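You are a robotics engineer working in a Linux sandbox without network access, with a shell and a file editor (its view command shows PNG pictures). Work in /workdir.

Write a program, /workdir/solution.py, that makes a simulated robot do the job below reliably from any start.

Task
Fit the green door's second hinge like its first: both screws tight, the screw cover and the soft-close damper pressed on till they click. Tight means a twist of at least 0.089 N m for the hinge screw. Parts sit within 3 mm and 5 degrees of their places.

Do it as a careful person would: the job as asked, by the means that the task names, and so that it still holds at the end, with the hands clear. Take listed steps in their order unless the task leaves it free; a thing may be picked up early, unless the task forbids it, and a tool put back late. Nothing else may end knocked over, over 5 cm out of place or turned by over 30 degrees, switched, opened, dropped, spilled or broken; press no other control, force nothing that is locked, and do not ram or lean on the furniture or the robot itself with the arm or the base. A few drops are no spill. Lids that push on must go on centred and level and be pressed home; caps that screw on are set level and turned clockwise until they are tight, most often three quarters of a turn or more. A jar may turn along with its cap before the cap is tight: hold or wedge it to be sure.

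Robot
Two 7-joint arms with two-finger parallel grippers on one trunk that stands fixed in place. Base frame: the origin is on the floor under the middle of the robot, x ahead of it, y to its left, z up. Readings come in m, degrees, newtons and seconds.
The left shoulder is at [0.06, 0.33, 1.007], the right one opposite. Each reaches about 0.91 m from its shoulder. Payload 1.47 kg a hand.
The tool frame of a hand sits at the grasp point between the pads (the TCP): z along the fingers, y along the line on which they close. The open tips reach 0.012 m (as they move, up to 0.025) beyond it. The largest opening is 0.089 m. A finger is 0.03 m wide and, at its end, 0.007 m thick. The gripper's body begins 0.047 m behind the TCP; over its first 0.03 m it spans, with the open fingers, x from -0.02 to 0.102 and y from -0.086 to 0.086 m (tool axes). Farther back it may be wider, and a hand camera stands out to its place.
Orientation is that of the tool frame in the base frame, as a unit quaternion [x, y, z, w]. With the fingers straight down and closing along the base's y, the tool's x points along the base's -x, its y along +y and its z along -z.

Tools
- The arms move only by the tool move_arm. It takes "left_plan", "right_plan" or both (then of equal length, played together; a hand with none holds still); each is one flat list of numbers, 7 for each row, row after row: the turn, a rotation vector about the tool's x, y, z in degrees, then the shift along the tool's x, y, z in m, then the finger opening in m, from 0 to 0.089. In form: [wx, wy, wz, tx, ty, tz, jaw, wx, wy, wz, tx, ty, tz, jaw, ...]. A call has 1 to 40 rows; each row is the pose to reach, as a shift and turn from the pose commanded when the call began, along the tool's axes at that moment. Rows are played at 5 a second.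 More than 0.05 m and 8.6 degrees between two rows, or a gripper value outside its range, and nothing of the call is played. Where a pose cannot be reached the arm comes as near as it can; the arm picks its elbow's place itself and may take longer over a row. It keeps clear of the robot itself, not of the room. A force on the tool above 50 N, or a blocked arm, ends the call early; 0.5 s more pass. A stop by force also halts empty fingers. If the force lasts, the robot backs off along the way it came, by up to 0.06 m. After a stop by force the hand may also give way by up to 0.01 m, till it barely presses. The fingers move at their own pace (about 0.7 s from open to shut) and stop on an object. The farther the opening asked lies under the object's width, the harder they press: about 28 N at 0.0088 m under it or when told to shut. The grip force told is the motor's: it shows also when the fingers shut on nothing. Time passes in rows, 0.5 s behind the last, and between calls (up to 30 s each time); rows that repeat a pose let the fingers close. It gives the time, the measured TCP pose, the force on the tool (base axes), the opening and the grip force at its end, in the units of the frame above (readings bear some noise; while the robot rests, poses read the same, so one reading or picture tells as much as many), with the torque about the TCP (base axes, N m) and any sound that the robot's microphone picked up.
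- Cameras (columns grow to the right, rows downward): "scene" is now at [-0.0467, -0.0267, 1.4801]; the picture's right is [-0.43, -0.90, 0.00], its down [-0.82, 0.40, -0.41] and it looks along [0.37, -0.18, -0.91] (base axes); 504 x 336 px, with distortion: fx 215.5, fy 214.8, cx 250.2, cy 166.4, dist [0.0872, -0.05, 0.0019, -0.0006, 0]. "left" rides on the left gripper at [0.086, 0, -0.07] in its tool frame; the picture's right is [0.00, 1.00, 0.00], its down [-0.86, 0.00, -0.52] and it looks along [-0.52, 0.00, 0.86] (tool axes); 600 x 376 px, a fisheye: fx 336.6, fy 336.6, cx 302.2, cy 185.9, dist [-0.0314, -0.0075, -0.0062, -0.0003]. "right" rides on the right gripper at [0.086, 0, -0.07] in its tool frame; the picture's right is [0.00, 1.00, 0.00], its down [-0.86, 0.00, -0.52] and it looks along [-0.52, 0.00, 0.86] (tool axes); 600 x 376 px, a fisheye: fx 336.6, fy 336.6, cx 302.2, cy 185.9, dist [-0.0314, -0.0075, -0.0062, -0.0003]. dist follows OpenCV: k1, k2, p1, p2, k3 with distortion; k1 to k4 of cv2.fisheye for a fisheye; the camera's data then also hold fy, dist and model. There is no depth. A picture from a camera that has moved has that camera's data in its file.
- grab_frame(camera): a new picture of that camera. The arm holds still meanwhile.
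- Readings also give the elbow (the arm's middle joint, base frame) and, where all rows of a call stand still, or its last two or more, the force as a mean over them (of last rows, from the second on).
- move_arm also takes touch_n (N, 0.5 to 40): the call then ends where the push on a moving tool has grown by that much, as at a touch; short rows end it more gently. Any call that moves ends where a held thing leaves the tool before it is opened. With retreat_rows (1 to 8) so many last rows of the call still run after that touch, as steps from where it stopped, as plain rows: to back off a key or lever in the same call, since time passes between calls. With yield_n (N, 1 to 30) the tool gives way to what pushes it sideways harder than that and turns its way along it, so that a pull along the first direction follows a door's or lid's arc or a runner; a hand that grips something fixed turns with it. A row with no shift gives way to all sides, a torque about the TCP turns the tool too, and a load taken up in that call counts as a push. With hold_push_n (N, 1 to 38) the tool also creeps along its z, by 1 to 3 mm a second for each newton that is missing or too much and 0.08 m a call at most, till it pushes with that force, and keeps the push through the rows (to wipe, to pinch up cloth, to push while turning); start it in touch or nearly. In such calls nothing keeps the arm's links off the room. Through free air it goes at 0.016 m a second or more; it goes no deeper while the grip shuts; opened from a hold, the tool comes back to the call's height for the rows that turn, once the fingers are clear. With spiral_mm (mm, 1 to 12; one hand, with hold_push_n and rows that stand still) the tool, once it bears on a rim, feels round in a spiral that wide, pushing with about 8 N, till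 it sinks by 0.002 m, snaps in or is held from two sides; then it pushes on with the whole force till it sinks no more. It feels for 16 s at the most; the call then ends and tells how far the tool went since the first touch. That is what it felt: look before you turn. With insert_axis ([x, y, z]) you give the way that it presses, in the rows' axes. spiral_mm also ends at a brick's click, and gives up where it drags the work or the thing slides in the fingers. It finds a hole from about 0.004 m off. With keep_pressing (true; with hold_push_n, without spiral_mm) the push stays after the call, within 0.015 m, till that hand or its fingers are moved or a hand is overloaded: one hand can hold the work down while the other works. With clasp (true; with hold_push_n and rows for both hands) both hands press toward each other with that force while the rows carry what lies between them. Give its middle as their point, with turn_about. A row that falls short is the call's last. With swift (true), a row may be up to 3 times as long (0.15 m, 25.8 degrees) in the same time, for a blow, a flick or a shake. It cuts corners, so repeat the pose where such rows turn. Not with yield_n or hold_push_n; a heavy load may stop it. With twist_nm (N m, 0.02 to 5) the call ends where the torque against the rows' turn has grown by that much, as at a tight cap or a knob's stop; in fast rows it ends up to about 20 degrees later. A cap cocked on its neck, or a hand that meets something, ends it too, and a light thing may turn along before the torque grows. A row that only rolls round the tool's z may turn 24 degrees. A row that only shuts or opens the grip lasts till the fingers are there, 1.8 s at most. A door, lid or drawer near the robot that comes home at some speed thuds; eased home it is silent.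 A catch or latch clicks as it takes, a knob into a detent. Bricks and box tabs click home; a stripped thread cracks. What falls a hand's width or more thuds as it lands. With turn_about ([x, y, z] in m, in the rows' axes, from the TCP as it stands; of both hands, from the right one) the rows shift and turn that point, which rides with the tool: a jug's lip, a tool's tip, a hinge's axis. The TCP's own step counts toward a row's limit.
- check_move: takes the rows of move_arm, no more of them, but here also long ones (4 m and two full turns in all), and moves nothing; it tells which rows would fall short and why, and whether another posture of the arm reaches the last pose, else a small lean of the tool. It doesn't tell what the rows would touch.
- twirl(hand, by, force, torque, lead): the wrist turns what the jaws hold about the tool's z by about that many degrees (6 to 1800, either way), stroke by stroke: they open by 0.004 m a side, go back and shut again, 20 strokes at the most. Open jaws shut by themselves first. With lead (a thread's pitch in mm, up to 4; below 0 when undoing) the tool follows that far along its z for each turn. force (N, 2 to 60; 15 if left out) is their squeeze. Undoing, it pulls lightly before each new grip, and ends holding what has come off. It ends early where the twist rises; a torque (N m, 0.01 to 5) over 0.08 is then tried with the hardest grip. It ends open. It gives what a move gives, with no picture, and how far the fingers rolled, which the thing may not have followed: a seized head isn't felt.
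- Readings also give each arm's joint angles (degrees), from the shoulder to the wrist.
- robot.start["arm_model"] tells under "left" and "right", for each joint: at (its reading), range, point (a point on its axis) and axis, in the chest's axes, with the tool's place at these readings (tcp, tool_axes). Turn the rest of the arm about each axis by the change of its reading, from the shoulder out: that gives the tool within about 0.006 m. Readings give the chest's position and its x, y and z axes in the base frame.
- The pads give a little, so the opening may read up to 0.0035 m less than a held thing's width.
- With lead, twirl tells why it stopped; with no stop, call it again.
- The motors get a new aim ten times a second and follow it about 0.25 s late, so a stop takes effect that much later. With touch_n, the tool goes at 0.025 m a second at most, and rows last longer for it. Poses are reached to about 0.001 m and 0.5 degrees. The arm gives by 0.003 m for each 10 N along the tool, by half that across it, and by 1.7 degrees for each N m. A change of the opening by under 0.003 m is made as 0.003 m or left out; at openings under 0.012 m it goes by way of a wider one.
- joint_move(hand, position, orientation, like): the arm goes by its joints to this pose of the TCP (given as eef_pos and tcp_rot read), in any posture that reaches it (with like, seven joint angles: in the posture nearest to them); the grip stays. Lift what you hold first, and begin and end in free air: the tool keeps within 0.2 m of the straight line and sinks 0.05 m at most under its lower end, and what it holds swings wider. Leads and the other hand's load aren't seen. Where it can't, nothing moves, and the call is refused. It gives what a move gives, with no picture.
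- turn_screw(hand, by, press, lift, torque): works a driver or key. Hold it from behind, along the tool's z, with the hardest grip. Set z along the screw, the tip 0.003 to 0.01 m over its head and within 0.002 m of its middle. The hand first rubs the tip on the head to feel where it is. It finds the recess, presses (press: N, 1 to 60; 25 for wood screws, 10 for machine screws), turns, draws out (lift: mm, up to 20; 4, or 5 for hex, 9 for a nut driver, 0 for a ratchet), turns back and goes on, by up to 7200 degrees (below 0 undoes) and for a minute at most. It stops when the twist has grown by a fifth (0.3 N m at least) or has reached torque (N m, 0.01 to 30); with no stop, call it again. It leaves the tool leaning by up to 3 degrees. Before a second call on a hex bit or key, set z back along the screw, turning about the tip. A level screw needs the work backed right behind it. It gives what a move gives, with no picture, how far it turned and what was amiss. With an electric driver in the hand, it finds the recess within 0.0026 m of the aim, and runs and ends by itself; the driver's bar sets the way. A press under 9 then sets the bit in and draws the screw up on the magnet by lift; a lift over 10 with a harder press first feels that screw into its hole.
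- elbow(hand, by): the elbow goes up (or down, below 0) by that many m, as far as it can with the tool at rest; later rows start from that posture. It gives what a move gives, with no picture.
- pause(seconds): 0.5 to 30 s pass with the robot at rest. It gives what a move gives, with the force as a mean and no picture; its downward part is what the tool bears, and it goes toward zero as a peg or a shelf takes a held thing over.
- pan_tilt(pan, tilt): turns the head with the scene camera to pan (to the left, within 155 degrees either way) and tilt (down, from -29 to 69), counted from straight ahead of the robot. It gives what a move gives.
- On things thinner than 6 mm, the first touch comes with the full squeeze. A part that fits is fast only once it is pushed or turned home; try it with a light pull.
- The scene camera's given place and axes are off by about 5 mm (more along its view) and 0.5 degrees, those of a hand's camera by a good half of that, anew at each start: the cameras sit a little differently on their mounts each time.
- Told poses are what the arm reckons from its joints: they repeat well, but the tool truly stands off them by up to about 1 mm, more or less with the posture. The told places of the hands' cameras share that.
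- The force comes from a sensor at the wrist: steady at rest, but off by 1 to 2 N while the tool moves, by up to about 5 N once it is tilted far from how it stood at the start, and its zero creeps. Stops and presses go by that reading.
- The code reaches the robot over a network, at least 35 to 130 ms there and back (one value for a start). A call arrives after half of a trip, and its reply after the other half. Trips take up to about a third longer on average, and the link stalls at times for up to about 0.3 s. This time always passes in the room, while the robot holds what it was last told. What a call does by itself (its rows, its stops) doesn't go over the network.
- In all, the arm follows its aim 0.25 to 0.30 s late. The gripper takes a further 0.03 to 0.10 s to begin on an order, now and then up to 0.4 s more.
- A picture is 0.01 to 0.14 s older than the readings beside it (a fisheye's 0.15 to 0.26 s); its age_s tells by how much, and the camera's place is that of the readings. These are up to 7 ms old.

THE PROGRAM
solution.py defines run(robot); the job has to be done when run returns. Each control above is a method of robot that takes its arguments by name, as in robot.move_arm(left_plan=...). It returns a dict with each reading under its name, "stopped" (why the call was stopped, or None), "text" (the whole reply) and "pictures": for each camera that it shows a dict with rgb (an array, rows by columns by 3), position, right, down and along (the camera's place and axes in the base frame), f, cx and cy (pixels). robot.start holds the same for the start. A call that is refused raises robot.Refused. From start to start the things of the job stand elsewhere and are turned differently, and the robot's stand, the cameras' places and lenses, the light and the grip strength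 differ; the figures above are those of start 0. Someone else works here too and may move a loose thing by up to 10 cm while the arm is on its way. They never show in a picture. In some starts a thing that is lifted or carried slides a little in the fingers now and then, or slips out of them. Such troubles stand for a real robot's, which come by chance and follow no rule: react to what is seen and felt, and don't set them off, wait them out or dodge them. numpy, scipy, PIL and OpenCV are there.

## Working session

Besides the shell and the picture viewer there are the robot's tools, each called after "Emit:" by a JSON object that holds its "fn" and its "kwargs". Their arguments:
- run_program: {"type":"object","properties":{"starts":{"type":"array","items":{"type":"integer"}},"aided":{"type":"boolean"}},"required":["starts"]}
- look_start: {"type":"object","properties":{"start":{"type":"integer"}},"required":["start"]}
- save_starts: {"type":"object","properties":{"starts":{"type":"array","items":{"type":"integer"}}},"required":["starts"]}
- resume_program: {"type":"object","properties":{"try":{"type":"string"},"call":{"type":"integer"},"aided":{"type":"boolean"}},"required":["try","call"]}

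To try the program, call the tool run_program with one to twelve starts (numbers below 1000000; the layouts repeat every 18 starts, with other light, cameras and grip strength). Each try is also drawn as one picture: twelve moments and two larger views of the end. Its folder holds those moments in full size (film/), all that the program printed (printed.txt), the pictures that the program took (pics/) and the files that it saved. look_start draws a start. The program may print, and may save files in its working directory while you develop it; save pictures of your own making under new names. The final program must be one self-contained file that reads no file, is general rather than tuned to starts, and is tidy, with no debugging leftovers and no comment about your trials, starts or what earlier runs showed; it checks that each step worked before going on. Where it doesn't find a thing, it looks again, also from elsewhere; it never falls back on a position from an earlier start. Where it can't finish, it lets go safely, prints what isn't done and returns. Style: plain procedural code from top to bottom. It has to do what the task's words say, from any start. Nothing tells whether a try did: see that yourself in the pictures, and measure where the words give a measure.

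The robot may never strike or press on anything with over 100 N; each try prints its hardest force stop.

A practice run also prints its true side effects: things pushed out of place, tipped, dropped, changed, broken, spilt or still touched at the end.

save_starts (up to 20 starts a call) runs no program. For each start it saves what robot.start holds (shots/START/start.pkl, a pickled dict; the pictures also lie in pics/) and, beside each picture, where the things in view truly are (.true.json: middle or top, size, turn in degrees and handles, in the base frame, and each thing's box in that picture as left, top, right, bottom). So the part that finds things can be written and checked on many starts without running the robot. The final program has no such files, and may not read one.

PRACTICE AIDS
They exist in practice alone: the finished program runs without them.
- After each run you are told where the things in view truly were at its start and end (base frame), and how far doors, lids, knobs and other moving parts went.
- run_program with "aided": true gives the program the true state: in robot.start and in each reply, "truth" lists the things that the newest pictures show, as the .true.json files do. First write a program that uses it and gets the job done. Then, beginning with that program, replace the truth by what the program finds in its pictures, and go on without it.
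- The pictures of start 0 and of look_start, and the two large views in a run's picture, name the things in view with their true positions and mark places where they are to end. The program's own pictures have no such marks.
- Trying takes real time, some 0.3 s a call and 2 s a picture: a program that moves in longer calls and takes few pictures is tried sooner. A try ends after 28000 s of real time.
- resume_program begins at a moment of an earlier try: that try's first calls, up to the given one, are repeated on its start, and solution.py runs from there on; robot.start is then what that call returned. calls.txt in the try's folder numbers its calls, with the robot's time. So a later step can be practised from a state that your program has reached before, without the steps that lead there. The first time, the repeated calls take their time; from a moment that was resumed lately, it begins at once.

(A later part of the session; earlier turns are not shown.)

Emit:
{"fn": "run_program", "kwargs": {"starts": [82,83,84,85,86,87,88,89,90,91,92,93], "aided": false}}

```text
start 82: the program ran to its end; ended at 558 s after 263 calls; force stops 0; side effects: none; picture: runs/055_start82/film.png
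truly, at the start (base frame, m): loose cup hinge middle [0.389, -0.245, 0.762], turned -69.0 degrees; hinge screw middle [0.254, -0.003, 0.743], turned -122.0 degrees; hinge screw middle [0.318, 0.108, 0.743], turned 80.0 degrees; hinge screw cover middle [0.329, 0.013, 0.745], turned -113.0 degrees; soft-close damper middle [0.319, 0.166, 0.751], turned -50.0 degrees; electric cross screwdriver middle [0.505, -0.26, 0.899], turned -92.0 degrees; way bar (green end pushed in: it drives in; red: o middle [0.5, -0.26, 0.848], slid to 0.005 (shut -0.005, open 0.005); electric cross screwdriver shaft middle [0.505, -0.26, 0.795], turned to 0.0 degrees (shut 0.0, open 360.0); handover label middle [0.433, 0.335, 0.8], turned -90.0 degrees; tool block middle [0.506, -0.26, 0.775], turned -92.0 degrees; label feeder middle [0.474, 0.335, 0.77], turned -90.0 degrees; handover box right inner wall middle [0.357, 0.432, 0.741], turned to -0.0 degrees (shut 90.0, open 0.0); hinge leaflet middle [0.709, -0.015, 0.873], turned -90.0 degrees; handover box right wall top middle [0.357, 0.464, 0.741], turned to -0.0 degrees (shut 90.0, open 0.0); handover box right outer wall middle [0.357, 0.497, 0.741], turned to -0.0 degrees (shut 90.0, open 0.0); handover box right back ear middle [0.437, 0.507, 0.741], turned to 0.0 degrees (shut 90.0, open 0.0)
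truly, at the end (base frame, m): loose cup hinge middle [0.388, -0.055, 0.767], turned -90.0 degrees; hinge screw middle [0.424, -0.033, 0.76], turned 157.0 degrees; hinge screw middle [0.424, -0.078, 0.76], turned 173.0 degrees; hinge screw cover middle [0.424, -0.055, 0.769], turned -90.0 degrees; soft-close damper middle [0.38, -0.055, 0.785], turned -90.0 degrees; handover box middle [0.357, 0.61, 0.741], turned -90.0 degrees; handover box right outer wall middle [0.357, 0.497, 0.741], turned to -0.0 degrees (shut 90.0, open 0.0); handover box right back ear middle [0.437, 0.507, 0.741], turned to 0.0 degrees (shut 90.0, open 0.0); handover box back wall middle [0.438, 0.61, 0.741], turned to -0.0 degrees (shut 90.0, open 0.0); handover box right wall top middle [0.357, 0.464, 0.741], turned to -0.0 degrees (shut 90.0, open 0.0); handover box right front ear middle [0.278, 0.508, 0.741], turned to -0.0 degrees (shut 90.0, open 0.0); handover box front wall middle [0.276, 0.61, 0.741], turned to 0.0 degrees (shut 90.0, open 0.0); handover box right inner wall middle [0.357, 0.432, 0.741], turned to -0.0 degrees (shut 90.0, open 0.0); handover label middle [0.433, 0.335, 0.8], turned -90.0 degrees; handover box right lid wing middle [0.518, 0.516, 0.741], turned to 0.0 degrees (shut 90.0, open 0.0); handover box lid middle [0.518, 0.61, 0.741], turned to -0.0 degrees (shut 90.0, open 0.0)
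truly, parts that move: way bar (green end pushed in: it drives in; red: o slides from -5 (shut) to 5 (open) mm: 5 at the start, 5 to 5 on the way, 5 at the end; electric cross screwdriver shaft turns from 0 (shut) to 360 (open) degrees: 0 at the start, -2910.4 to 0 on the way, -2908.3 at the end; handover box right inner wall turns from 90 (shut) to 0 (open) degrees: -0 at the start, -0 to -0 on the way, -0 at the end; handover box right wall top turns from 90 (shut) to 0 (open) degrees: -0 at the start, -0 to -0 on the way, -0 at the end; handover box right outer wall turns from 90 (shut) to 0 (open) degrees: -0 at the start, -0 to -0 on the way, -0 at the end; handover box right back ear turns from 90 (shut) to 0 (open) degrees: 0 at the start, 0 to 0 on the way, 0 at the end; handover box back wall turns from 90 (shut) to 0 (open) degrees: -0 at the start, -0 to -0 on the way, -0 at the end; handover box right front ear turns from 90 (shut) to 0 (open) degrees: -0 at the start, -0 to -0 on the way, -0 at the end
Done: the hinge is fitted.

start 83: the program ran to its end; ended at 1457 s after 693 calls; force stops 0; side effects: none; picture: runs/055_start83/film.png
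truly, at the start (base frame, m): loose cup hinge middle [0.265, -0.125, 0.756], turned 18.0 degrees; hinge screw middle [0.279, -0.227, 0.743], turned 165.0 degrees; hinge screw middle [0.298, -0.28, 0.743], turned -120.0 degrees; hinge screw cover middle [0.328, -0.01, 0.745], turned 94.0 degrees; soft-close damper middle [0.37, 0.239, 0.751], turned 0.0 degrees; electric cross screwdriver middle [0.483, -0.252, 0.899], turned -82.0 degrees; way bar (green end pushed in: it drives in; red: o middle [0.479, -0.253, 0.848], slid to 0.005 (shut -0.005, open 0.005); electric cross screwdriver shaft middle [0.484, -0.252, 0.795], turned to 0.0 degrees (shut 0.0, open 360.0); tool block middle [0.484, -0.252, 0.775], turned -82.0 degrees; hinge leaflet middle [0.705, -0.005, 0.873], turned -91.0 degrees; handover label middle [0.433, 0.335, 0.8], turned -90.0 degrees; label feeder middle [0.474, 0.335, 0.77], turned -90.0 degrees
truly, at the end (base frame, m): loose cup hinge middle [0.388, -0.055, 0.767], turned -90.0 degrees; hinge screw cover middle [0.424, -0.055, 0.769], turned 90.0 degrees; soft-close damper middle [0.38, -0.055, 0.785], turned -90.0 degrees; handover box middle [0.357, 0.61, 0.741], turned -90.0 degrees; handover box right outer wall middle [0.357, 0.497, 0.741], turned to -0.0 degrees (shut 90.0, open 0.0); handover box right back ear middle [0.437, 0.507, 0.741], turned to 0.0 degrees (shut 90.0, open 0.0); handover box back wall middle [0.438, 0.61, 0.741], turned to -0.0 degrees (shut 90.0, open 0.0); handover box right wall top middle [0.357, 0.464, 0.741], turned to -0.0 degrees (shut 90.0, open 0.0); handover box right front ear middle [0.278, 0.508, 0.741], turned to -0.0 degrees (shut 90.0, open 0.0); handover box front wall middle [0.276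, 0.61, 0.741], turned to 0.0 degrees (shut 90.0, open 0.0); handover box right inner wall middle [0.357, 0.432, 0.741], turned to -0.0 degrees (shut 90.0, open 0.0); handover label middle [0.433, 0.335, 0.8], turned -90.0 degrees; handover box right lid wing middle [0.518, 0.516, 0.741], turned to 0.0 degrees (shut 90.0, open 0.0); handover box lid middle [0.518, 0.61, 0.741], turned to -0.0 degrees (shut 90.0, open 0.0); handover box left back ear middle [0.437, 0.712, 0.741], turned to 0.0 degrees (shut 90.0, open 0.0); handover box left outer wall middle [0.357, 0.723, 0.741], turned to -0.0 degrees (shut 90.0, open 0.0)
truly, parts that move: way bar (green end pushed in: it drives in; red: o slides from -5 (shut) to 5 (open) mm: 5 at the start, 5 to 5 on the way, 5 at the end; electric cross screwdriver shaft turns from 0 (shut) to 360 (open) degrees: 0 at the start, -2987.3 to 0 on the way, -2985 at the end; handover box right outer wall turns from 90 (shut) to 0 (open) degrees: -0 at the start, -0 to -0 on the way, -0 at the end; handover box back wall turns from 90 (shut) to 0 (open) degrees: -0 at the start, -0 to -0 on the way, -0 at the end; handover box right back ear turns from 90 (shut) to 0 (open) degrees: 0 at the start, 0 to 0 on the way, 0 at the end; handover box right wall top turns from 90 (shut) to 0 (open) degrees: -0 at the start, -0 to -0 on the way, -0 at the end; handover box front wall turns from 90 (shut) to 0 (open) degrees: 0 at the start, 0 to 0 on the way, 0 at the end; handover box right front ear turns from 90 (shut) to 0 (open) degrees: -0 at the start, -0 to -0 on the way, -0 at the end
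start the second screw: the fingers did not get the second screw
start the second screw: the second screw has slipped in the right hand
start the second screw: the second screw has slipped in the right hand
start the second screw: the second screw has slipped in the right hand
start the second screw: the second screw has slipped in the left hand
start the second screw: the second screw has slipped in the right hand
Done: the hinge is fitted.

start 84: the program ran to its end; ended at 1362 s after 639 calls; force stops 0; side effects: none; picture: runs/055_start84/film.png
truly, at the start (base frame, m): loose cup hinge middle [0.317, -0.281, 0.756], turned 100.0 degrees; hinge screw middle [0.33, -0.068, 0.743], turned 113.0 degrees; hinge screw middle [0.369, -0.203, 0.743], turned 156.0 degrees; hinge screw cover middle [0.255, -0.164, 0.745], turned 67.0 degrees; soft-close damper middle [0.284, 0.05, 0.751], turned 87.0 degrees; electric cross screwdriver middle [0.508, -0.296, 0.899], turned -60.0 degrees; way bar (green end pushed in: it drives in; red: o middle [0.504, -0.298, 0.848], slid to 0.005 (shut -0.005, open 0.005); electric cross screwdriver shaft middle [0.509, -0.295, 0.795], turned to 0.0 degrees (shut 0.0, open 360.0); handover label middle [0.433, 0.285, 0.8], turned -90.0 degrees; tool block middle [0.509, -0.295, 0.775], turned -60.0 degrees; label feeder middle [0.474, 0.285, 0.77], turned -90.0 degrees; hinge leaflet middle [0.706, -0.095, 0.873], turned -92.0 degrees; handover box right inner wall middle [0.357, 0.382, 0.741], turned to -0.0 degrees (shut 90.0, open 0.0); handover box right wall top middle [0.357, 0.414, 0.741], turned to -0.0 degrees (shut 90.0, open 0.0)
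truly, at the end (base frame, m): loose cup hinge middle [0.388, -0.105, 0.767], turned -90.0 degrees; hinge screw cover middle [0.424, -0.105, 0.769], turned 90.0 degrees; soft-close damper middle [0.38, -0.105, 0.785], turned -89.0 degrees; handover box middle [0.357, 0.56, 0.741], turned -90.0 degrees; handover box back wall middle [0.438, 0.56, 0.741], turned to -0.0 degrees (shut 90.0, open 0.0); electric cross screwdriver middle [0.506, -0.297, 0.899], turned -60.0 degrees; handover box front wall middle [0.276, 0.56, 0.741], turned to 0.0 degrees (shut 90.0, open 0.0); handover box left outer wall middle [0.357, 0.673, 0.741], turned to -0.0 degrees (shut 90.0, open 0.0); handover box right outer wall middle [0.357, 0.447, 0.741], turned to -0.0 degrees (shut 90.0, open 0.0); handover box left back ear middle [0.437, 0.662, 0.741], turned to 0.0 degrees (shut 90.0, open 0.0); handover box right back ear middle [0.437, 0.457, 0.741], turned to 0.0 degrees (shut 90.0, open 0.0); handover box lid middle [0.518, 0.56, 0.741], turned to -0.0 degrees (shut 90.0, open 0.0); handover box left front ear middle [0.278, 0.662, 0.741], turned to -0.0 degrees (shut 90.0, open 0.0); handover box right front ear middle [0.278, 0.458, 0.741], turned to -0.0 degrees (shut 90.0, open 0.0); handover box left wall top middle [0.357, 0.706, 0.741], turned to -0.0 degrees (shut 90.0, open 0.0); handover box right wall top middle [0.357, 0.414, 0.741], turned to -0.0 degrees (shut 90.0, open 0.0)
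truly, parts that move: way bar (green end pushed in: it drives in; red: o slides from -5 (shut) to 5 (open) mm: 5 at the start, 5 to 5 on the way, 5 at the end; electric cross screwdriver shaft turns from 0 (shut) to 360 (open) degrees: 0 at the start, -2853.3 to 0 on the way, -2853.3 at the end; handover box right inner wall turns from 90 (shut) to 0 (open) degrees: -0 at the start, -0 to -0 on the way, -0 at the end; handover box right wall top turns from 90 (shut) to 0 (open) degrees: -0 at the start, -0 to -0 on the way, -0 at the end; handover box back wall turns from 90 (shut) to 0 (open) degrees: -0 at the start, -0 to -0 on the way, -0 at the end; handover box front wall turns from 90 (shut) to 0 (open) degrees: 0 at the start, 0 to 0 on the way, 0 at the end; handover box left outer wall turns from 90 (shut) to 0 (open) degrees: -0 at the start, -0 to -0 on the way, -0 at the end; handover box right outer wall turns from 90 (shut) to 0 (open) degrees: -0 at the start, -0 to -0 on the way, -0 at the end
start the first screw: the first screw has slipped in the right hand
start the first screw: the first screw has slipped in the left hand
start the first screw: the first screw has slipped in the left hand
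start the second screw: the second screw does not sit right in the fingers
start the second screw: the second screw has slipped in the right hand
start the second screw: the second screw has slipped in the left hand
Done: the hinge is fitted.

start 85: the program ran to its end; ended at 663 s after 317 calls; force stops 0; side effects: none; picture: runs/055_start85/film.png
truly, at the start (base frame, m): loose cup hinge middle [0.389, -0.151, 0.762], turned -99.0 degrees; hinge screw middle [0.296, -0.244, 0.743], turned 85.0 degrees; hinge screw middle [0.335, 0.098, 0.743], turned -130.0 degrees; hinge screw cover middle [0.355, -0.259, 0.745], turned -155.0 degrees; soft-close damper middle [0.274, 0.131, 0.751], turned -146.0 degrees; electric cross screwdriver middle [0.495, -0.189, 0.899], turned -86.0 degrees; way bar (green end pushed in: it drives in; red: o middle [0.491, -0.189, 0.848], slid to 0.005 (shut -0.005, open 0.005); electric cross screwdriver shaft middle [0.496, -0.189, 0.795], turned to 0.0 degrees (shut 0.0, open 360.0); tool block middle [0.496, -0.189, 0.775], turned -86.0 degrees; handover label middle [0.433, 0.385, 0.8], turned -90.0 degrees; hinge leaflet middle [0.707, 0.022, 0.873], turned -92.0 degrees; label feeder middle [0.474, 0.385, 0.77], turned -90.0 degrees
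truly, at the end (base frame, m): loose cup hinge middle [0.388, -0.005, 0.767], turned -90.0 degrees; hinge screw cover middle [0.424, -0.005, 0.769], turned -89.0 degrees; soft-close damper middle [0.38, -0.006, 0.785], turned -90.0 degrees; handover label middle [0.433, 0.385, 0.8], turned -90.0 degrees; handover box right outer wall middle [0.357, 0.547, 0.741], turned to -0.0 degrees (shut 90.0, open 0.0); handover box right wall top middle [0.357, 0.514, 0.741], turned to -0.0 degrees (shut 90.0, open 0.0); handover box right back ear middle [0.437, 0.557, 0.741], turned to 0.0 degrees (shut 90.0, open 0.0); handover box right inner wall middle [0.357, 0.482, 0.741], turned to -0.0 degrees (shut 90.0, open 0.0); handover box middle [0.357, 0.66, 0.741], turned -90.0 degrees; handover box right front ear middle [0.278, 0.558, 0.741], turned to -0.0 degrees (shut 90.0, open 0.0); handover box back wall middle [0.438, 0.66, 0.741], turned to -0.0 degrees (shut 90.0, open 0.0); handover box right lid wing middle [0.518, 0.566, 0.741], turned to 0.0 degrees (shut 90.0, open 0.0); handover box front wall middle [0.276, 0.66, 0.741], turned to 0.0 degrees (shut 90.0, open 0.0); label feeder middle [0.474, 0.385, 0.77], turned -90.0 degrees; handover box lid middle [0.518, 0.66, 0.741], turned to -0.0 degrees (shut 90.0, open 0.0); handover box left back ear middle [0.437, 0.762, 0.741], turned to 0.0 degrees (shut 90.0, open 0.0)
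truly, parts that move: way bar (green end pushed in: it drives in; red: o slides from -5 (shut) to 5 (open) mm: 5 at the start, 5 to 5 on the way, 5 at the end; electric cross screwdriver shaft turns from 0 (shut) to 360 (open) degrees: 0 at the start, -2847.6 to 0 on the way, -2847.5 at the end; handover box right outer wall turns from 90 (shut) to 0 (open) degrees: -0 at the start, -0 to -0 on the way, -0 at the end; handover box right wall top turns from 90 (shut) to 0 (open) degrees: -0 at the start, -0 to -0 on the way, -0 at the end; handover box right back ear turns from 90 (shut) to 0 (open) degrees: 0 at the start, 0 to 0 on the way, 0 at the end; handover box right inner wall turns from 90 (shut) to 0 (open) degrees: -0 at the start, -0 to -0 on the way, -0 at the end; handover box right front ear turns from 90 (shut) to 0 (open) degrees: -0 at the start, -0 to -0 on the way, -0 at the end; handover box back wall turns from 90 (shut) to 0 (open) degrees: -0 at the start, -0 to -0 on the way, -0 at the end
lay the parts out: the second screw has slipped in the left hand
Done: the hinge is fitted.

start 86: the program ran to its end; ended at 875 s after 406 calls; force stops 0; side effects: none; picture: runs/055_start86/film.png
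truly, at the start (base frame, m): loose cup hinge middle [0.302, 0.0, 0.752], turned 156.0 degrees; hinge screw middle [0.375, 0.023, 0.743], turned 171.0 degrees; hinge screw middle [0.376, -0.172, 0.743], turned -154.0 degrees; hinge screw cover middle [0.278, -0.231, 0.745], turned 95.0 degrees; soft-close damper middle [0.323, 0.211, 0.751], turned -163.0 degrees; electric cross screwdriver middle [0.486, -0.247, 0.899], turned -105.0 degrees; way bar (green end pushed in: it drives in; red: o middle [0.482, -0.246, 0.848], slid to 0.005 (shut -0.005, open 0.005); electric cross screwdriver shaft middle [0.487, -0.247, 0.795], turned to 0.0 degrees (shut 0.0, open 360.0); tool block middle [0.487, -0.247, 0.775], turned -105.0 degrees; handover label middle [0.433, 0.335, 0.8], turned -90.0 degrees; label feeder middle [0.474, 0.335, 0.77], turned -90.0 degrees; hinge leaflet middle [0.709, -0.015, 0.873], turned -90.0 degrees
truly, at the end (base frame, m): loose cup hinge middle [0.388, -0.055, 0.767], turned -90.0 degrees; hinge screw cover middle [0.424, -0.055, 0.769], turned 91.0 degrees; soft-close damper middle [0.38, -0.055, 0.785], turned -90.0 degrees; handover box middle [0.357, 0.61, 0.741], turned -90.0 degrees; handover box right outer wall middle [0.357, 0.497, 0.741], turned to -0.0 degrees (shut 90.0, open 0.0); handover box right back ear middle [0.437, 0.507, 0.741], turned to 0.0 degrees (shut 90.0, open 0.0); handover box back wall middle [0.438, 0.61, 0.741], turned to -0.0 degrees (shut 90.0, open 0.0); handover box right wall top middle [0.357, 0.464, 0.741], turned to -0.0 degrees (shut 90.0, open 0.0); handover box right front ear middle [0.278, 0.508, 0.741], turned to -0.0 degrees (shut 90.0, open 0.0); handover box front wall middle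 [0.276, 0.61, 0.741], turned to 0.0 degrees (shut 90.0, open 0.0); handover box right inner wall middle [0.357, 0.432, 0.741], turned to -0.0 degrees (shut 90.0, open 0.0); handover label middle [0.433, 0.335, 0.8], turned -90.0 degrees; handover box right lid wing middle [0.518, 0.516, 0.741], turned to 0.0 degrees (shut 90.0, open 0.0); handover box lid middle [0.518, 0.61, 0.741], turned to -0.0 degrees (shut 90.0, open 0.0); handover box left back ear middle [0.437, 0.712, 0.741], turned to 0.0 degrees (shut 90.0, open 0.0); handover box left outer wall middle [0.357, 0.723, 0.741], turned to -0.0 degrees (shut 90.0, open 0.0)
truly, parts that move: way bar (green end pushed in: it drives in; red: o slides from -5 (shut) to 5 (open) mm: 5 at the start, 5 to 5 on the way, 5 at the end; electric cross screwdriver shaft turns from 0 (shut) to 360 (open) degrees: 0 at the start, -2905.9 to 0 on the way, -2905.9 at the end; handover box right outer wall turns from 90 (shut) to 0 (open) degrees: -0 at the start, -0 to -0 on the way, -0 at the end; handover box back wall turns from 90 (shut) to 0 (open) degrees: -0 at the start, -0 to -0 on the way, -0 at the end; handover box right back ear turns from 90 (shut) to 0 (open) degrees: 0 at the start, 0 to 0 on the way, 0 at the end; handover box right wall top turns from 90 (shut) to 0 (open) degrees: -0 at the start, -0 to -0 on the way, -0 at the end; handover box front wall turns from 90 (shut) to 0 (open) degrees: 0 at the start, 0 to 0 on the way, 0 at the end; handover box right front ear turns from 90 (shut) to 0 (open) degrees: -0 at the start, -0 to -0 on the way, -0 at the end
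start the second screw: the second screw has slipped in the right hand
Done: the hinge is fitted.

start 87: the program ran to its end; ended at 972 s after 523 calls; force stops 0; side effects: none; picture: runs/055_start87/film.png
truly, at the start (base frame, m): loose cup hinge middle [0.35, -0.334, 0.752], turned -39.0 degrees; hinge screw middle [0.358, 0.038, 0.743], turned -139.0 degrees; hinge screw middle [0.323, -0.016, 0.743], turned -167.0 degrees; hinge screw cover middle [0.316, -0.097, 0.745], turned 167.0 degrees; soft-close damper middle [0.359, 0.124, 0.751], turned 74.0 degrees; electric cross screwdriver middle [0.557, -0.28, 0.899], turned -88.0 degrees; way bar (green end pushed in: it drives in; red: o middle [0.552, -0.28, 0.848], slid to 0.005 (shut -0.005, open 0.005); electric cross screwdriver shaft middle [0.557, -0.28, 0.795], turned to 0.0 degrees (shut 0.0, open 360.0); tool block middle [0.558, -0.28, 0.775], turned -88.0 degrees; handover label middle [0.483, 0.285, 0.8], turned -90.0 degrees; label feeder middle [0.524, 0.285, 0.77], turned -90.0 degrees; handover box right inner wall middle [0.407, 0.382, 0.741], turned to -0.0 degrees (shut 90.0, open 0.0); hinge leaflet middle [0.759, -0.065, 0.873], turned -90.0 degrees
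truly, at the end (base frame, m): loose cup hinge middle [0.339, -0.38, 0.74], turned 6.0 degrees; hinge screw middle [0.536, -0.046, 0.765], turned 6.0 degrees; hinge screw middle [0.535, 0.026, 0.765], turned 6.0 degrees; hinge screw cover middle [0.316, -0.097, 0.745], turned 167.0 degrees; soft-close damper middle [0.359, 0.124, 0.751], turned 74.0 degrees; handover box middle [0.407, 0.56, 0.741], turned -90.0 degrees; handover box front wall middle [0.326, 0.56, 0.741], turned to 0.0 degrees (shut 90.0, open 0.0); handover box back wall middle [0.488, 0.56, 0.741], turned to -0.0 degrees (shut 90.0, open 0.0); handover box right front ear middle [0.328, 0.458, 0.741], turned to -0.0 degrees (shut 90.0, open 0.0); handover box left front ear middle [0.328, 0.662, 0.741], turned to -0.0 degrees (shut 90.0, open 0.0); handover box right outer wall middle [0.407, 0.447, 0.741], turned to -0.0 degrees (shut 90.0, open 0.0); handover box left outer wall middle [0.407, 0.673, 0.741], turned to -0.0 degrees (shut 90.0, open 0.0); handover box right back ear middle [0.487, 0.457, 0.741], turned to 0.0 degrees (shut 90.0, open 0.0); handover box right wall top middle [0.407, 0.414, 0.741], turned to -0.0 degrees (shut 90.0, open 0.0); handover box left back ear middle [0.487, 0.662, 0.741], turned to 0.0 degrees (shut 90.0, open 0.0); handover box right inner wall middle [0.407, 0.382, 0.741], turned to -0.0 degrees (shut 90.0, open 0.0)
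truly, parts that move: way bar (green end pushed in: it drives in; red: o slides from -5 (shut) to 5 (open) mm: 5 at the start, 5 to 5 on the way, 5 at the end; electric cross screwdriver shaft turns from 0 (shut) to 360 (open) degrees: 0 at the start, 0 to 0 on the way, 0 at the end; handover box right inner wall turns from 90 (shut) to 0 (open) degrees: -0 at the start, -0 to -0 on the way, -0 at the end; handover box front wall turns from 90 (shut) to 0 (open) degrees: 0 at the start, 0 to 0 on the way, 0 at the end; handover box back wall turns from 90 (shut) to 0 (open) degrees: -0 at the start, -0 to -0 on the way, -0 at the end; handover box left front ear turns from 90 (shut) to 0 (open) degrees: -0 at the start, -0 to -0 on the way, -0 at the end; handover box right front ear turns from 90 (shut) to 0 (open) degrees: -0 at the start, -0 to -0 on the way, -0 at the end; handover box left outer wall turns from 90 (shut) to 0 (open) degrees: -0 at the start, -0 to -0 on the way, -0 at the end
seat the hinge: the hinge has slipped in the right hand
seat the hinge: not to be seen: hinge, damper, cover, first screw, second screw
seat the hinge: not to be seen: hinge, damper, cover, first screw, second screw
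seat the hinge: not to be seen: hinge, damper, cover, first screw, second screw
seat the hinge: not to be seen: hinge, damper, cover, first screw, second screw
seat the hinge: not to be seen: hinge, damper, cover, first screw, second screw
Not done: seat the hinge; start the first screw; start the second screw; tighten the first screw; tighten the second screw; put the driver back; press the cover on; press the damper on; look the hinge over

start 88: the program ran to its end; ended at 578 s after 261 calls; force stops 0; side effects: none; picture: runs/055_start88/film.png
truly, at the start (base frame, m): loose cup hinge middle [0.392, -0.088, 0.765], turned 63.0 degrees; hinge screw middle [0.355, 0.029, 0.743], turned -139.0 degrees; hinge screw middle [0.429, -0.226, 0.743], turned -136.0 degrees; hinge screw cover middle [0.333, -0.173, 0.745], turned -161.0 degrees; soft-close damper middle [0.286, 0.044, 0.751], turned -36.0 degrees; electric cross screwdriver middle [0.517, -0.231, 0.899], turned -83.0 degrees; way bar (green end pushed in: it drives in; red: o middle [0.513, -0.232, 0.848], slid to 0.005 (shut -0.005, open 0.005); electric cross screwdriver shaft middle [0.518, -0.231, 0.795], turned to 0.0 degrees (shut 0.0, open 360.0); tool block middle [0.518, -0.231, 0.775], turned -83.0 degrees; handover label middle [0.433, 0.335, 0.8], turned -90.0 degrees; label feeder middle [0.474, 0.335, 0.77], turned -90.0 degrees; hinge leaflet middle [0.708, -0.01, 0.873], turned -89.0 degrees
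truly, at the end (base frame, m): loose cup hinge middle [0.388, -0.055, 0.767], turned -90.0 degrees; hinge screw middle [0.424, -0.078, 0.76], turned 165.0 degrees; hinge screw middle [0.424, -0.033, 0.76], turned 163.0 degrees; hinge screw cover middle [0.424, -0.055, 0.769], turned 90.0 degrees; soft-close damper middle [0.38, -0.055, 0.785], turned -90.0 degrees; handover box middle [0.357, 0.61, 0.741], turned -90.0 degrees; handover box right outer wall middle [0.357, 0.497, 0.741], turned to -0.0 degrees (shut 90.0, open 0.0); handover box right back ear middle [0.437, 0.507, 0.741], turned to 0.0 degrees (shut 90.0, open 0.0); handover box back wall middle [0.438, 0.61, 0.741], turned to -0.0 degrees (shut 90.0, open 0.0); handover box right wall top middle [0.357, 0.464, 0.741], turned to -0.0 degrees (shut 90.0, open 0.0); handover box right front ear middle [0.278, 0.508, 0.741], turned to -0.0 degrees (shut 90.0, open 0.0); handover box front wall middle [0.276, 0.61, 0.741], turned to 0.0 degrees (shut 90.0, open 0.0); handover box right inner wall middle [0.357, 0.432, 0.741], turned to -0.0 degrees (shut 90.0, open 0.0); handover label middle [0.433, 0.335, 0.8], turned -90.0 degrees; handover box right lid wing middle [0.518, 0.516, 0.741], turned to 0.0 degrees (shut 90.0, open 0.0); handover box lid middle [0.518, 0.61, 0.741], turned to -0.0 degrees (shut 90.0, open 0.0)
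truly, parts that move: way bar (green end pushed in: it drives in; red: o slides from -5 (shut) to 5 (open) mm: 5 at the start, 5 to 5 on the way, 5 at the end; electric cross screwdriver shaft turns from 0 (shut) to 360 (open) degrees: 0 at the start, -2903.9 to 0 on the way, -2901.6 at the end; handover box right outer wall turns from 90 (shut) to 0 (open) degrees: -0 at the start, -0 to -0 on the way, -0 at the end; handover box back wall turns from 90 (shut) to 0 (open) degrees: -0 at the start, -0 to -0 on the way, -0 at the end; handover box right back ear turns from 90 (shut) to 0 (open) degrees: 0 at the start, 0 to 0 on the way, 0 at the end; handover box right wall top turns from 90 (shut) to 0 (open) degrees: -0 at the start, -0 to -0 on the way, -0 at the end; handover box front wall turns from 90 (shut) to 0 (open) degrees: 0 at the start, 0 to 0 on the way, 0 at the end; handover box right front ear turns from 90 (shut) to 0 (open) degrees: -0 at the start, -0 to -0 on the way, -0 at the end
Done: the hinge is fitted.

start 89: the program ran to its end; ended at 658 s after 307 calls; force stops 0; side effects: none; picture: runs/055_start89/film.png
truly, at the start (base frame, m): loose cup hinge middle [0.335, -0.288, 0.752], turned -78.0 degrees; hinge screw middle [0.334, 0.047, 0.744], turned -174.0 degrees; hinge screw middle [0.285, 0.099, 0.743], turned 59.0 degrees; hinge screw cover middle [0.366, 0.159, 0.745], turned -83.0 degrees; soft-close damper middle [0.3, -0.03, 0.751], turned -73.0 degrees; electric cross screwdriver middle [0.478, -0.219, 0.899], turned -121.0 degrees; handover label middle [0.433, 0.335, 0.8], turned -90.0 degrees; way bar (green end pushed in: it drives in; red: o middle [0.474, -0.216, 0.848], slid to 0.005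 (shut -0.005, open 0.005); label feeder middle [0.474, 0.335, 0.77], turned -90.0 degrees; electric cross screwdriver shaft middle [0.479, -0.219, 0.795], turned to 0.0 degrees (shut 0.0, open 360.0); tool block middle [0.479, -0.219, 0.775], turned -121.0 degrees; hinge leaflet middle [0.709, -0.015, 0.873], turned -90.0 degrees; handover box right inner wall middle [0.357, 0.432, 0.741], turned to -0.0 degrees (shut 90.0, open 0.0); handover box right wall top middle [0.357, 0.464, 0.741], turned to -0.0 degrees (shut 90.0, open 0.0)
truly, at the end (base frame, m): loose cup hinge middle [0.388, -0.056, 0.767], turned -90.0 degrees; hinge screw middle [0.424, -0.078, 0.76], turned -175.0 degrees; hinge screw middle [0.424, -0.033, 0.76], turned 171.0 degrees; hinge screw cover middle [0.424, -0.055, 0.769], turned 91.0 degrees; soft-close damper middle [0.38, -0.056, 0.785], turned -90.0 degrees; handover box middle [0.357, 0.61, 0.741], turned -90.0 degrees; handover box right outer wall middle [0.357, 0.497, 0.741], turned to -0.0 degrees (shut 90.0, open 0.0); handover box right back ear middle [0.437, 0.507, 0.741], turned to 0.0 degrees (shut 90.0, open 0.0); handover box back wall middle [0.438, 0.61, 0.741], turned to -0.0 degrees (shut 90.0, open 0.0); handover box right wall top middle [0.357, 0.464, 0.741], turned to -0.0 degrees (shut 90.0, open 0.0); handover box right front ear middle [0.278, 0.508, 0.741], turned to -0.0 degrees (shut 90.0, open 0.0); handover box front wall middle [0.276, 0.61, 0.741], turned to 0.0 degrees (shut 90.0, open 0.0); handover box right inner wall middle [0.357, 0.432, 0.741], turned to -0.0 degrees (shut 90.0, open 0.0); handover label middle [0.433, 0.335, 0.8], turned -90.0 degrees; handover box right lid wing middle [0.518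, 0.516, 0.741], turned to 0.0 degrees (shut 90.0, open 0.0); handover box lid middle [0.518, 0.61, 0.741], turned to -0.0 degrees (shut 90.0, open 0.0)
truly, parts that move: way bar (green end pushed in: it drives in; red: o slides from -5 (shut) to 5 (open) mm: 5 at the start, 5 to 5 on the way, 5 at the end; electric cross screwdriver shaft turns from 0 (shut) to 360 (open) degrees: 0 at the start, -2895.6 to 0 on the way, -2893.6 at the end; handover box right inner wall turns from 90 (shut) to 0 (open) degrees: -0 at the start, -0 to -0 on the way, -0 at the end; handover box right wall top turns from 90 (shut) to 0 (open) degrees: -0 at the start, -0 to -0 on the way, -0 at the end; handover box right outer wall turns from 90 (shut) to 0 (open) degrees: -0 at the start, -0 to -0 on the way, -0 at the end; handover box back wall turns from 90 (shut) to 0 (open) degrees: -0 at the start, -0 to -0 on the way, -0 at the end; handover box right back ear turns from 90 (shut) to 0 (open) degrees: 0 at the start, 0 to 0 on the way, 0 at the end; handover box front wall turns from 90 (shut) to 0 (open) degrees: 0 at the start, 0 to 0 on the way, 0 at the end
seat the hinge: the hinge has slipped in the right hand
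Done: the hinge is fitted.

start 90: the program ran to its end; ended at 583 s after 269 calls; force stops 0; side effects: none; picture: runs/055_start90/film.png
truly, at the start (base frame, m): loose cup hinge middle [0.297, -0.238, 0.752], turned -15.0 degrees; hinge screw middle [0.351, -0.068, 0.743], turned -113.0 degrees; hinge screw middle [0.357, -0.134, 0.743], turned -34.0 degrees; hinge screw cover middle [0.274, -0.059, 0.745], turned 12.0 degrees; soft-close damper middle [0.282, 0.062, 0.751], turned 137.0 degrees; electric cross screwdriver middle [0.469, -0.235, 0.899], turned -91.0 degrees; way bar (green end pushed in: it drives in; red: o middle [0.464, -0.235, 0.848], slid to 0.005 (shut -0.005, open 0.005); electric cross screwdriver shaft middle [0.47, -0.235, 0.795], turned to 0.0 degrees (shut 0.0, open 360.0); tool block middle [0.47, -0.235, 0.775], turned -91.0 degrees; hinge leaflet middle [0.709, -0.015, 0.873], turned -90.0 degrees; handover label middle [0.433, 0.335, 0.8], turned -90.0 degrees; label feeder middle [0.474, 0.335, 0.77], turned -90.0 degrees; handover box right inner wall middle [0.357, 0.432, 0.741], turned to -0.0 degrees (shut 90.0, open 0.0)
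truly, at the end (base frame, m): loose cup hinge middle [0.388, -0.055, 0.767], turned -90.0 degrees; hinge screw cover middle [0.424, -0.055, 0.769], turned -89.0 degrees; soft-close damper middle [0.38, -0.055, 0.785], turned -90.0 degrees; handover box middle [0.357, 0.61, 0.741], turned -90.0 degrees; handover box right outer wall middle [0.357, 0.497, 0.741], turned to -0.0 degrees (shut 90.0, open 0.0); handover box right back ear middle [0.437, 0.507, 0.741], turned to 0.0 degrees (shut 90.0, open 0.0); handover box back wall middle [0.438, 0.61, 0.741], turned to -0.0 degrees (shut 90.0, open 0.0); handover box right wall top middle [0.357, 0.464, 0.741], turned to -0.0 degrees (shut 90.0, open 0.0); handover box right front ear middle [0.278, 0.508, 0.741], turned to -0.0 degrees (shut 90.0, open 0.0); handover box front wall middle [0.276, 0.61, 0.741], turned to 0.0 degrees (shut 90.0, open 0.0); handover box right inner wall middle [0.357, 0.432, 0.741], turned to -0.0 degrees (shut 90.0, open 0.0); handover label middle [0.433, 0.335, 0.8], turned -90.0 degrees; handover box right lid wing middle [0.518, 0.516, 0.741], turned to 0.0 degrees (shut 90.0, open 0.0); handover box lid middle [0.518, 0.61, 0.741], turned to -0.0 degrees (shut 90.0, open 0.0); handover box left back ear middle [0.437, 0.712, 0.741], turned to 0.0 degrees (shut 90.0, open 0.0); handover box left outer wall middle [0.357, 0.723, 0.741], turned to -0.0 degrees (shut 90.0, open 0.0)
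truly, parts that move: way bar (green end pushed in: it drives in; red: o slides from -5 (shut) to 5 (open) mm: 5 at the start, 5 to 5 on the way, 5 at the end; electric cross screwdriver shaft turns from 0 (shut) to 360 (open) degrees: 0 at the start, -2860.2 to 0 on the way, -2860.2 at the end; handover box right inner wall turns from 90 (shut) to 0 (open) degrees: -0 at the start, -0 to -0 on the way, -0 at the end; handover box right outer wall turns from 90 (shut) to 0 (open) degrees: -0 at the start, -0 to -0 on the way, -0 at the end; handover box back wall turns from 90 (shut) to 0 (open) degrees: -0 at the start, -0 to -0 on the way, -0 at the end; handover box right back ear turns from 90 (shut) to 0 (open) degrees: 0 at the start, 0 to 0 on the way, 0 at the end; handover box right wall top turns from 90 (shut) to 0 (open) degrees: -0 at the start, -0 to -0 on the way, -0 at the end; handover box right front ear turns from 90 (shut) to 0 (open) degrees: -0 at the start, -0 to -0 on the way, -0 at the end
Done: the hinge is fitted.

start 91: the program ran to its end; ended at 846 s after 392 calls; force stops 0; side effects: none; picture: runs/055_start91/film.png
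truly, at the start (base frame, m): loose cup hinge middle [0.447, -0.25, 0.761], turned 17.0 degrees; hinge screw middle [0.306, -0.186, 0.743], turned -160.0 degrees; hinge screw middle [0.363, -0.047, 0.743], turned 157.0 degrees; hinge screw cover middle [0.326, 0.012, 0.745], turned -110.0 degrees; soft-close damper middle [0.38, -0.102, 0.751], turned 79.0 degrees; electric cross screwdriver middle [0.545, -0.268, 0.899], turned -100.0 degrees; way bar (green end pushed in: it drives in; red: o middle [0.54, -0.268, 0.848], slid to 0.005 (shut -0.005, open 0.005); handover label middle [0.483, 0.285, 0.8], turned -90.0 degrees; electric cross screwdriver shaft middle [0.545, -0.269, 0.795], turned to 0.0 degrees (shut 0.0, open 360.0); label feeder middle [0.523, 0.285, 0.77], turned -90.0 degrees; tool block middle [0.546, -0.269, 0.775], turned -100.0 degrees; hinge leaflet middle [0.759, -0.065, 0.873], turned -90.0 degrees; handover box right inner wall middle [0.407, 0.382, 0.741], turned to -0.0 degrees (shut 90.0, open 0.0); handover box right wall top middle [0.407, 0.414, 0.741], turned to -0.0 degrees (shut 90.0, open 0.0)
truly, at the end (base frame, m): loose cup hinge middle [0.438, -0.105, 0.767], turned -90.0 degrees; hinge screw middle [0.474, -0.128, 0.76], turned 142.0 degrees; hinge screw middle [0.474, -0.082, 0.76], turned 152.0 degrees; hinge screw cover middle [0.474, -0.105, 0.769], turned -90.0 degrees; soft-close damper middle [0.43, -0.105, 0.785], turned -91.0 degrees; handover box middle [0.407, 0.56, 0.741], turned -90.0 degrees; handover box front wall middle [0.326, 0.56, 0.741], turned to 0.0 degrees (shut 90.0, open 0.0); handover box back wall middle [0.488, 0.56, 0.741], turned to -0.0 degrees (shut 90.0, open 0.0); handover box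 right front ear middle [0.327, 0.458, 0.741], turned to -0.0 degrees (shut 90.0, open 0.0); handover box right outer wall middle [0.407, 0.447, 0.741], turned to -0.0 degrees (shut 90.0, open 0.0); handover box left front ear middle [0.327, 0.662, 0.741], turned to -0.0 degrees (shut 90.0, open 0.0); handover box left outer wall middle [0.407, 0.673, 0.741], turned to -0.0 degrees (shut 90.0, open 0.0); handover box right back ear middle [0.487, 0.458, 0.741], turned to 0.0 degrees (shut 90.0, open 0.0); handover box left back ear middle [0.487, 0.662, 0.741], turned to 0.0 degrees (shut 90.0, open 0.0); handover box right wall top middle [0.407, 0.414, 0.741], turned to -0.0 degrees (shut 90.0, open 0.0); handover box left wall top middle [0.407, 0.706, 0.741], turned to -0.0 degrees (shut 90.0, open 0.0)
truly, parts that move: way bar (green end pushed in: it drives in; red: o slides from -5 (shut) to 5 (open) mm: 5 at the start, 5 to 5 on the way, 5 at the end; electric cross screwdriver shaft turns from 0 (shut) to 360 (open) degrees: 0 at the start, -2824.6 to 0 on the way, -2822.6 at the end; handover box right inner wall turns from 90 (shut) to 0 (open) degrees: -0 at the start, -0 to -0 on the way, -0 at the end; handover box right wall top turns from 90 (shut) to 0 (open) degrees: -0 at the start, -0 to -0 on the way, -0 at the end; handover box front wall turns from 90 (shut) to 0 (open) degrees: 0 at the start, 0 to 0 on the way, 0 at the end; handover box back wall turns from 90 (shut) to 0 (open) degrees: -0 at the start, -0 to -0 on the way, -0 at the end; handover box left front ear turns from 90 (shut) to 0 (open) degrees: -0 at the start, -0 to -0 on the way, -0 at the end; handover box right front ear turns from 90 (shut) to 0 (open) degrees: -0 at the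 start, -0 to -0 on the way, -0 at the end
start the first screw: the first screw has slipped in the left hand
start the first screw: the first screw has slipped in the left hand
start the first screw: the first screw has slipped in the left hand
Done: the hinge is fitted.

start 92: the program ran to its end; ended at 631 s after 302 calls; force stops 0; side effects: none; picture: runs/055_start92/film.png
truly, at the start (base frame, m): loose cup hinge middle [0.263, -0.186, 0.752], turned -2.0 degrees; hinge screw middle [0.334, 0.18, 0.744], turned 178.0 degrees; hinge screw middle [0.347, -0.109, 0.743], turned -160.0 degrees; hinge screw cover middle [0.349, -0.03, 0.745], turned 92.0 degrees; soft-close damper middle [0.27, 0.022, 0.751], turned -144.0 degrees; electric cross screwdriver middle [0.552, -0.181, 0.899], turned -91.0 degrees; way bar (green end pushed in: it drives in; red: o middle [0.547, -0.181, 0.848], slid to 0.005 (shut -0.005, open 0.005); electric cross screwdriver shaft middle [0.552, -0.181, 0.795], turned to 0.0 degrees (shut 0.0, open 360.0); tool block middle [0.553, -0.181, 0.775], turned -91.0 degrees; handover label middle [0.433, 0.385, 0.8], turned -90.0 degrees; label feeder middle [0.474, 0.385, 0.77], turned -90.0 degrees
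truly, at the end (base frame, m): loose cup hinge middle [0.388, -0.005, 0.767], turned -90.0 degrees; hinge screw cover middle [0.424, -0.005, 0.769], turned -91.0 degrees; soft-close damper middle [0.38, -0.005, 0.785], turned -90.0 degrees; handover label middle [0.433, 0.385, 0.8], turned -90.0 degrees; handover box right outer wall middle [0.357, 0.547, 0.741], turned to -0.0 degrees (shut 90.0, open 0.0); handover box right wall top middle [0.357, 0.514, 0.741], turned to -0.0 degrees (shut 90.0, open 0.0); handover box right back ear middle [0.437, 0.557, 0.741], turned to 0.0 degrees (shut 90.0, open 0.0); handover box right inner wall middle [0.357, 0.482, 0.741], turned to -0.0 degrees (shut 90.0, open 0.0); handover box right front ear middle [0.278, 0.558, 0.741], turned to -0.0 degrees (shut 90.0, open 0.0); handover box middle [0.357, 0.66, 0.741], turned -90.0 degrees; handover box back wall middle [0.438, 0.66, 0.741], turned to -0.0 degrees (shut 90.0, open 0.0); handover box right lid wing middle [0.518, 0.566, 0.741], turned to 0.0 degrees (shut 90.0, open 0.0); handover box front wall middle [0.276, 0.66, 0.741], turned to 0.0 degrees (shut 90.0, open 0.0); label feeder middle [0.474, 0.385, 0.77], turned -90.0 degrees; handover box lid middle [0.518, 0.66, 0.741], turned to -0.0 degrees (shut 90.0, open 0.0); handover box left back ear middle [0.437, 0.762, 0.741], turned to 0.0 degrees (shut 90.0, open 0.0)
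truly, parts that move: way bar (green end pushed in: it drives in; red: o slides from -5 (shut) to 5 (open) mm: 5 at the start, 5 to 5 on the way, 5 at the end; electric cross screwdriver shaft turns from 0 (shut) to 360 (open) degrees: 0 at the start, -2764.9 to 0 on the way, -2764.9 at the end; handover box right outer wall turns from 90 (shut) to 0 (open) degrees: -0 at the start, -0 to -0 on the way, -0 at the end; handover box right wall top turns from 90 (shut) to 0 (open) degrees: -0 at the start, -0 to -0 on the way, -0 at the end; handover box right back ear turns from 90 (shut) to 0 (open) degrees: 0 at the start, 0 to 0 on the way, 0 at the end; handover box right inner wall turns from 90 (shut) to 0 (open) degrees: -0 at the start, -0 to -0 on the way, -0 at the end; handover box right front ear turns from 90 (shut) to 0 (open) degrees: -0 at the start, -0 to -0 on the way, -0 at the end; handover box back wall turns from 90 (shut) to 0 (open) degrees: -0 at the start, -0 to -0 on the way, -0 at the end
Done: the hinge is fitted.

start 93: the program ran to its end; ended at 790 s after 361 calls; force stops 0; side effects: none; picture: runs/055_start93/film.png
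truly, at the start (base frame, m): loose cup hinge middle [0.366, -0.144, 0.752], turned 63.0 degrees; hinge screw middle [0.336, 0.002, 0.743], turned -111.0 degrees; hinge screw middle [0.273, -0.189, 0.743], turned -140.0 degrees; hinge screw cover middle [0.437, -0.282, 0.745], turned 85.0 degrees; soft-close damper middle [0.309, 0.193, 0.751], turned -53.0 degrees; electric cross screwdriver middle [0.512, -0.252, 0.899], turned -95.0 degrees; way bar (green end pushed in: it drives in; red: o middle [0.507, -0.252, 0.848], slid to 0.005 (shut -0.005, open 0.005); electric cross screwdriver shaft middle [0.513, -0.252, 0.795], turned to 0.0 degrees (shut 0.0, open 360.0); tool block middle [0.513, -0.253, 0.775], turned -95.0 degrees; handover label middle [0.433, 0.335, 0.8], turned -90.0 degrees; hinge leaflet middle [0.707, -0.018, 0.873], turned -91.0 degrees; label feeder middle [0.474, 0.335, 0.77], turned -90.0 degrees
truly, at the end (base frame, m): loose cup hinge middle [0.388, -0.055, 0.767], turned -90.0 degrees; hinge screw middle [0.424, -0.078, 0.76], turned 139.0 degrees; hinge screw middle [0.424, -0.033, 0.76], turned -128.0 degrees; hinge screw cover middle [0.424, -0.055, 0.769], turned 89.0 degrees; soft-close damper middle [0.38, -0.055, 0.785], turned -90.0 degrees; handover box middle [0.357, 0.61, 0.741], turned -90.0 degrees; handover box right outer wall middle [0.357, 0.497, 0.741], turned to -0.0 degrees (shut 90.0, open 0.0); handover box right back ear middle [0.437, 0.507, 0.741], turned to 0.0 degrees (shut 90.0, open 0.0); handover box back wall middle [0.438, 0.61, 0.741], turned to -0.0 degrees (shut 90.0, open 0.0); handover box right wall top middle [0.357, 0.464, 0.741], turned to -0.0 degrees (shut 90.0, open 0.0); handover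 box right front ear middle [0.278, 0.508, 0.741], turned to -0.0 degrees (shut 90.0, open 0.0); handover box front wall middle [0.276, 0.61, 0.741], turned to 0.0 degrees (shut 90.0, open 0.0); handover box right inner wall middle [0.357, 0.432, 0.741], turned to -0.0 degrees (shut 90.0, open 0.0); handover label middle [0.433, 0.335, 0.8], turned -90.0 degrees; handover box right lid wing middle [0.518, 0.516, 0.741], turned to 0.0 degrees (shut 90.0, open 0.0); handover box lid middle [0.518, 0.61, 0.741], turned to -0.0 degrees (shut 90.0, open 0.0)
truly, parts that move: way bar (green end pushed in: it drives in; red: o slides from -5 (shut) to 5 (open) mm: 5 at the start, 5 to 5 on the way, 5 at the end; electric cross screwdriver shaft turns from 0 (shut) to 360 (open) degrees: 0 at the start, -2835.3 to 0 on the way, -2833 at the end; handover box right outer wall turns from 90 (shut) to 0 (open) degrees: -0 at the start, -0 to -0 on the way, -0 at the end; handover box back wall turns from 90 (shut) to 0 (open) degrees: -0 at the start, -0 to -0 on the way, -0 at the end; handover box right back ear turns from 90 (shut) to 0 (open) degrees: 0 at the start, 0 to 0 on the way, 0 at the end; handover box right wall top turns from 90 (shut) to 0 (open) degrees: -0 at the start, -0 to -0 on the way, -0 at the end; handover box front wall turns from 90 (shut) to 0 (open) degrees: 0 at the start, 0 to 0 on the way, 0 at the end; handover box right front ear turns from 90 (shut) to 0 (open) degrees: -0 at the start, -0 to -0 on the way, -0 at the end
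start the second screw: the second screw has slipped in the right hand
Done: the hinge is fitted.
```

View /workdir/runs/055_start87/film.png

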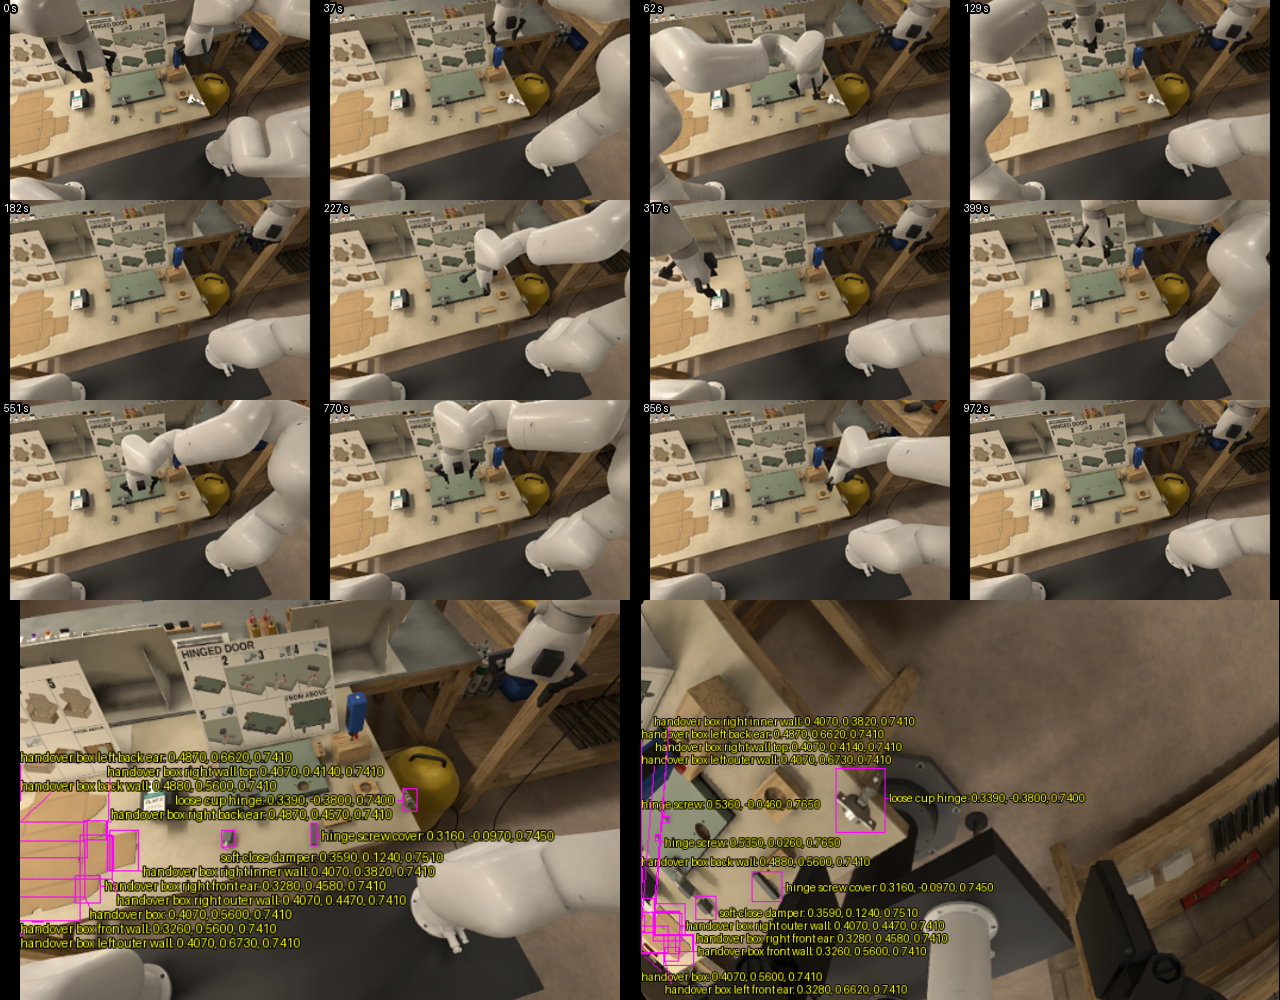

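```bash
cd /workdir; ls runs/055_start87 runs/055_start87/film; ls runs/055_start87/pics | wc -l; sed -n 1,400p runs/055_start87/calls.txt | cut -c1-150 | sed -n 75,112p
```

```text
runs/055_start87:
calls.txt
film
film.png
pics
printed.txt
solution.py

runs/055_start87/film:
00_0s.png
01_37s.png
02_62s.png
03_129s.png
04_182s.png
05_227s.png
06_317s.png
07_399s.png
08_551s.png
09_770s.png
10_856s.png
11_972s.png
242
75 161.5 s joint_move
76 163.7 s joint_move
77 166.1 s move_arm
78 166.2 s grab_frame
79 168.2 s move_arm
80 168.3 s grab_frame
81 169.7 s move_arm
82 171.7 s move_arm
83 172.9 s move_arm
84 174.0 s move_arm
85 175.4 s move_arm
86 177.0 s pause
87 178.2 s move_arm
88 180.0 s move_arm
89 182.1 s joint_move
90 185.7 s joint_move
91 187.8 s move_arm
92 187.8 s grab_frame
93 189.3 s move_arm
94 191.8 s joint_move
95 194.6 s move_arm
96 194.6 s grab_frame
97 196.1 s move_arm
98 199.6 s joint_move
99 203.0 s joint_move
100 205.0 s move_arm
101 205.1 s grab_frame
102 206.7 s move_arm
103 208.4 s joint_move
104 210.4 s move_arm
105 210.5 s grab_frame
106 215.1 s move_arm
107 218.6 s joint_move
108 220.0 s joint_move
109 222.1 s move_arm
110 222.2 s grab_frame
111 223.6 s move_arm
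112 225.3 s joint_move
```

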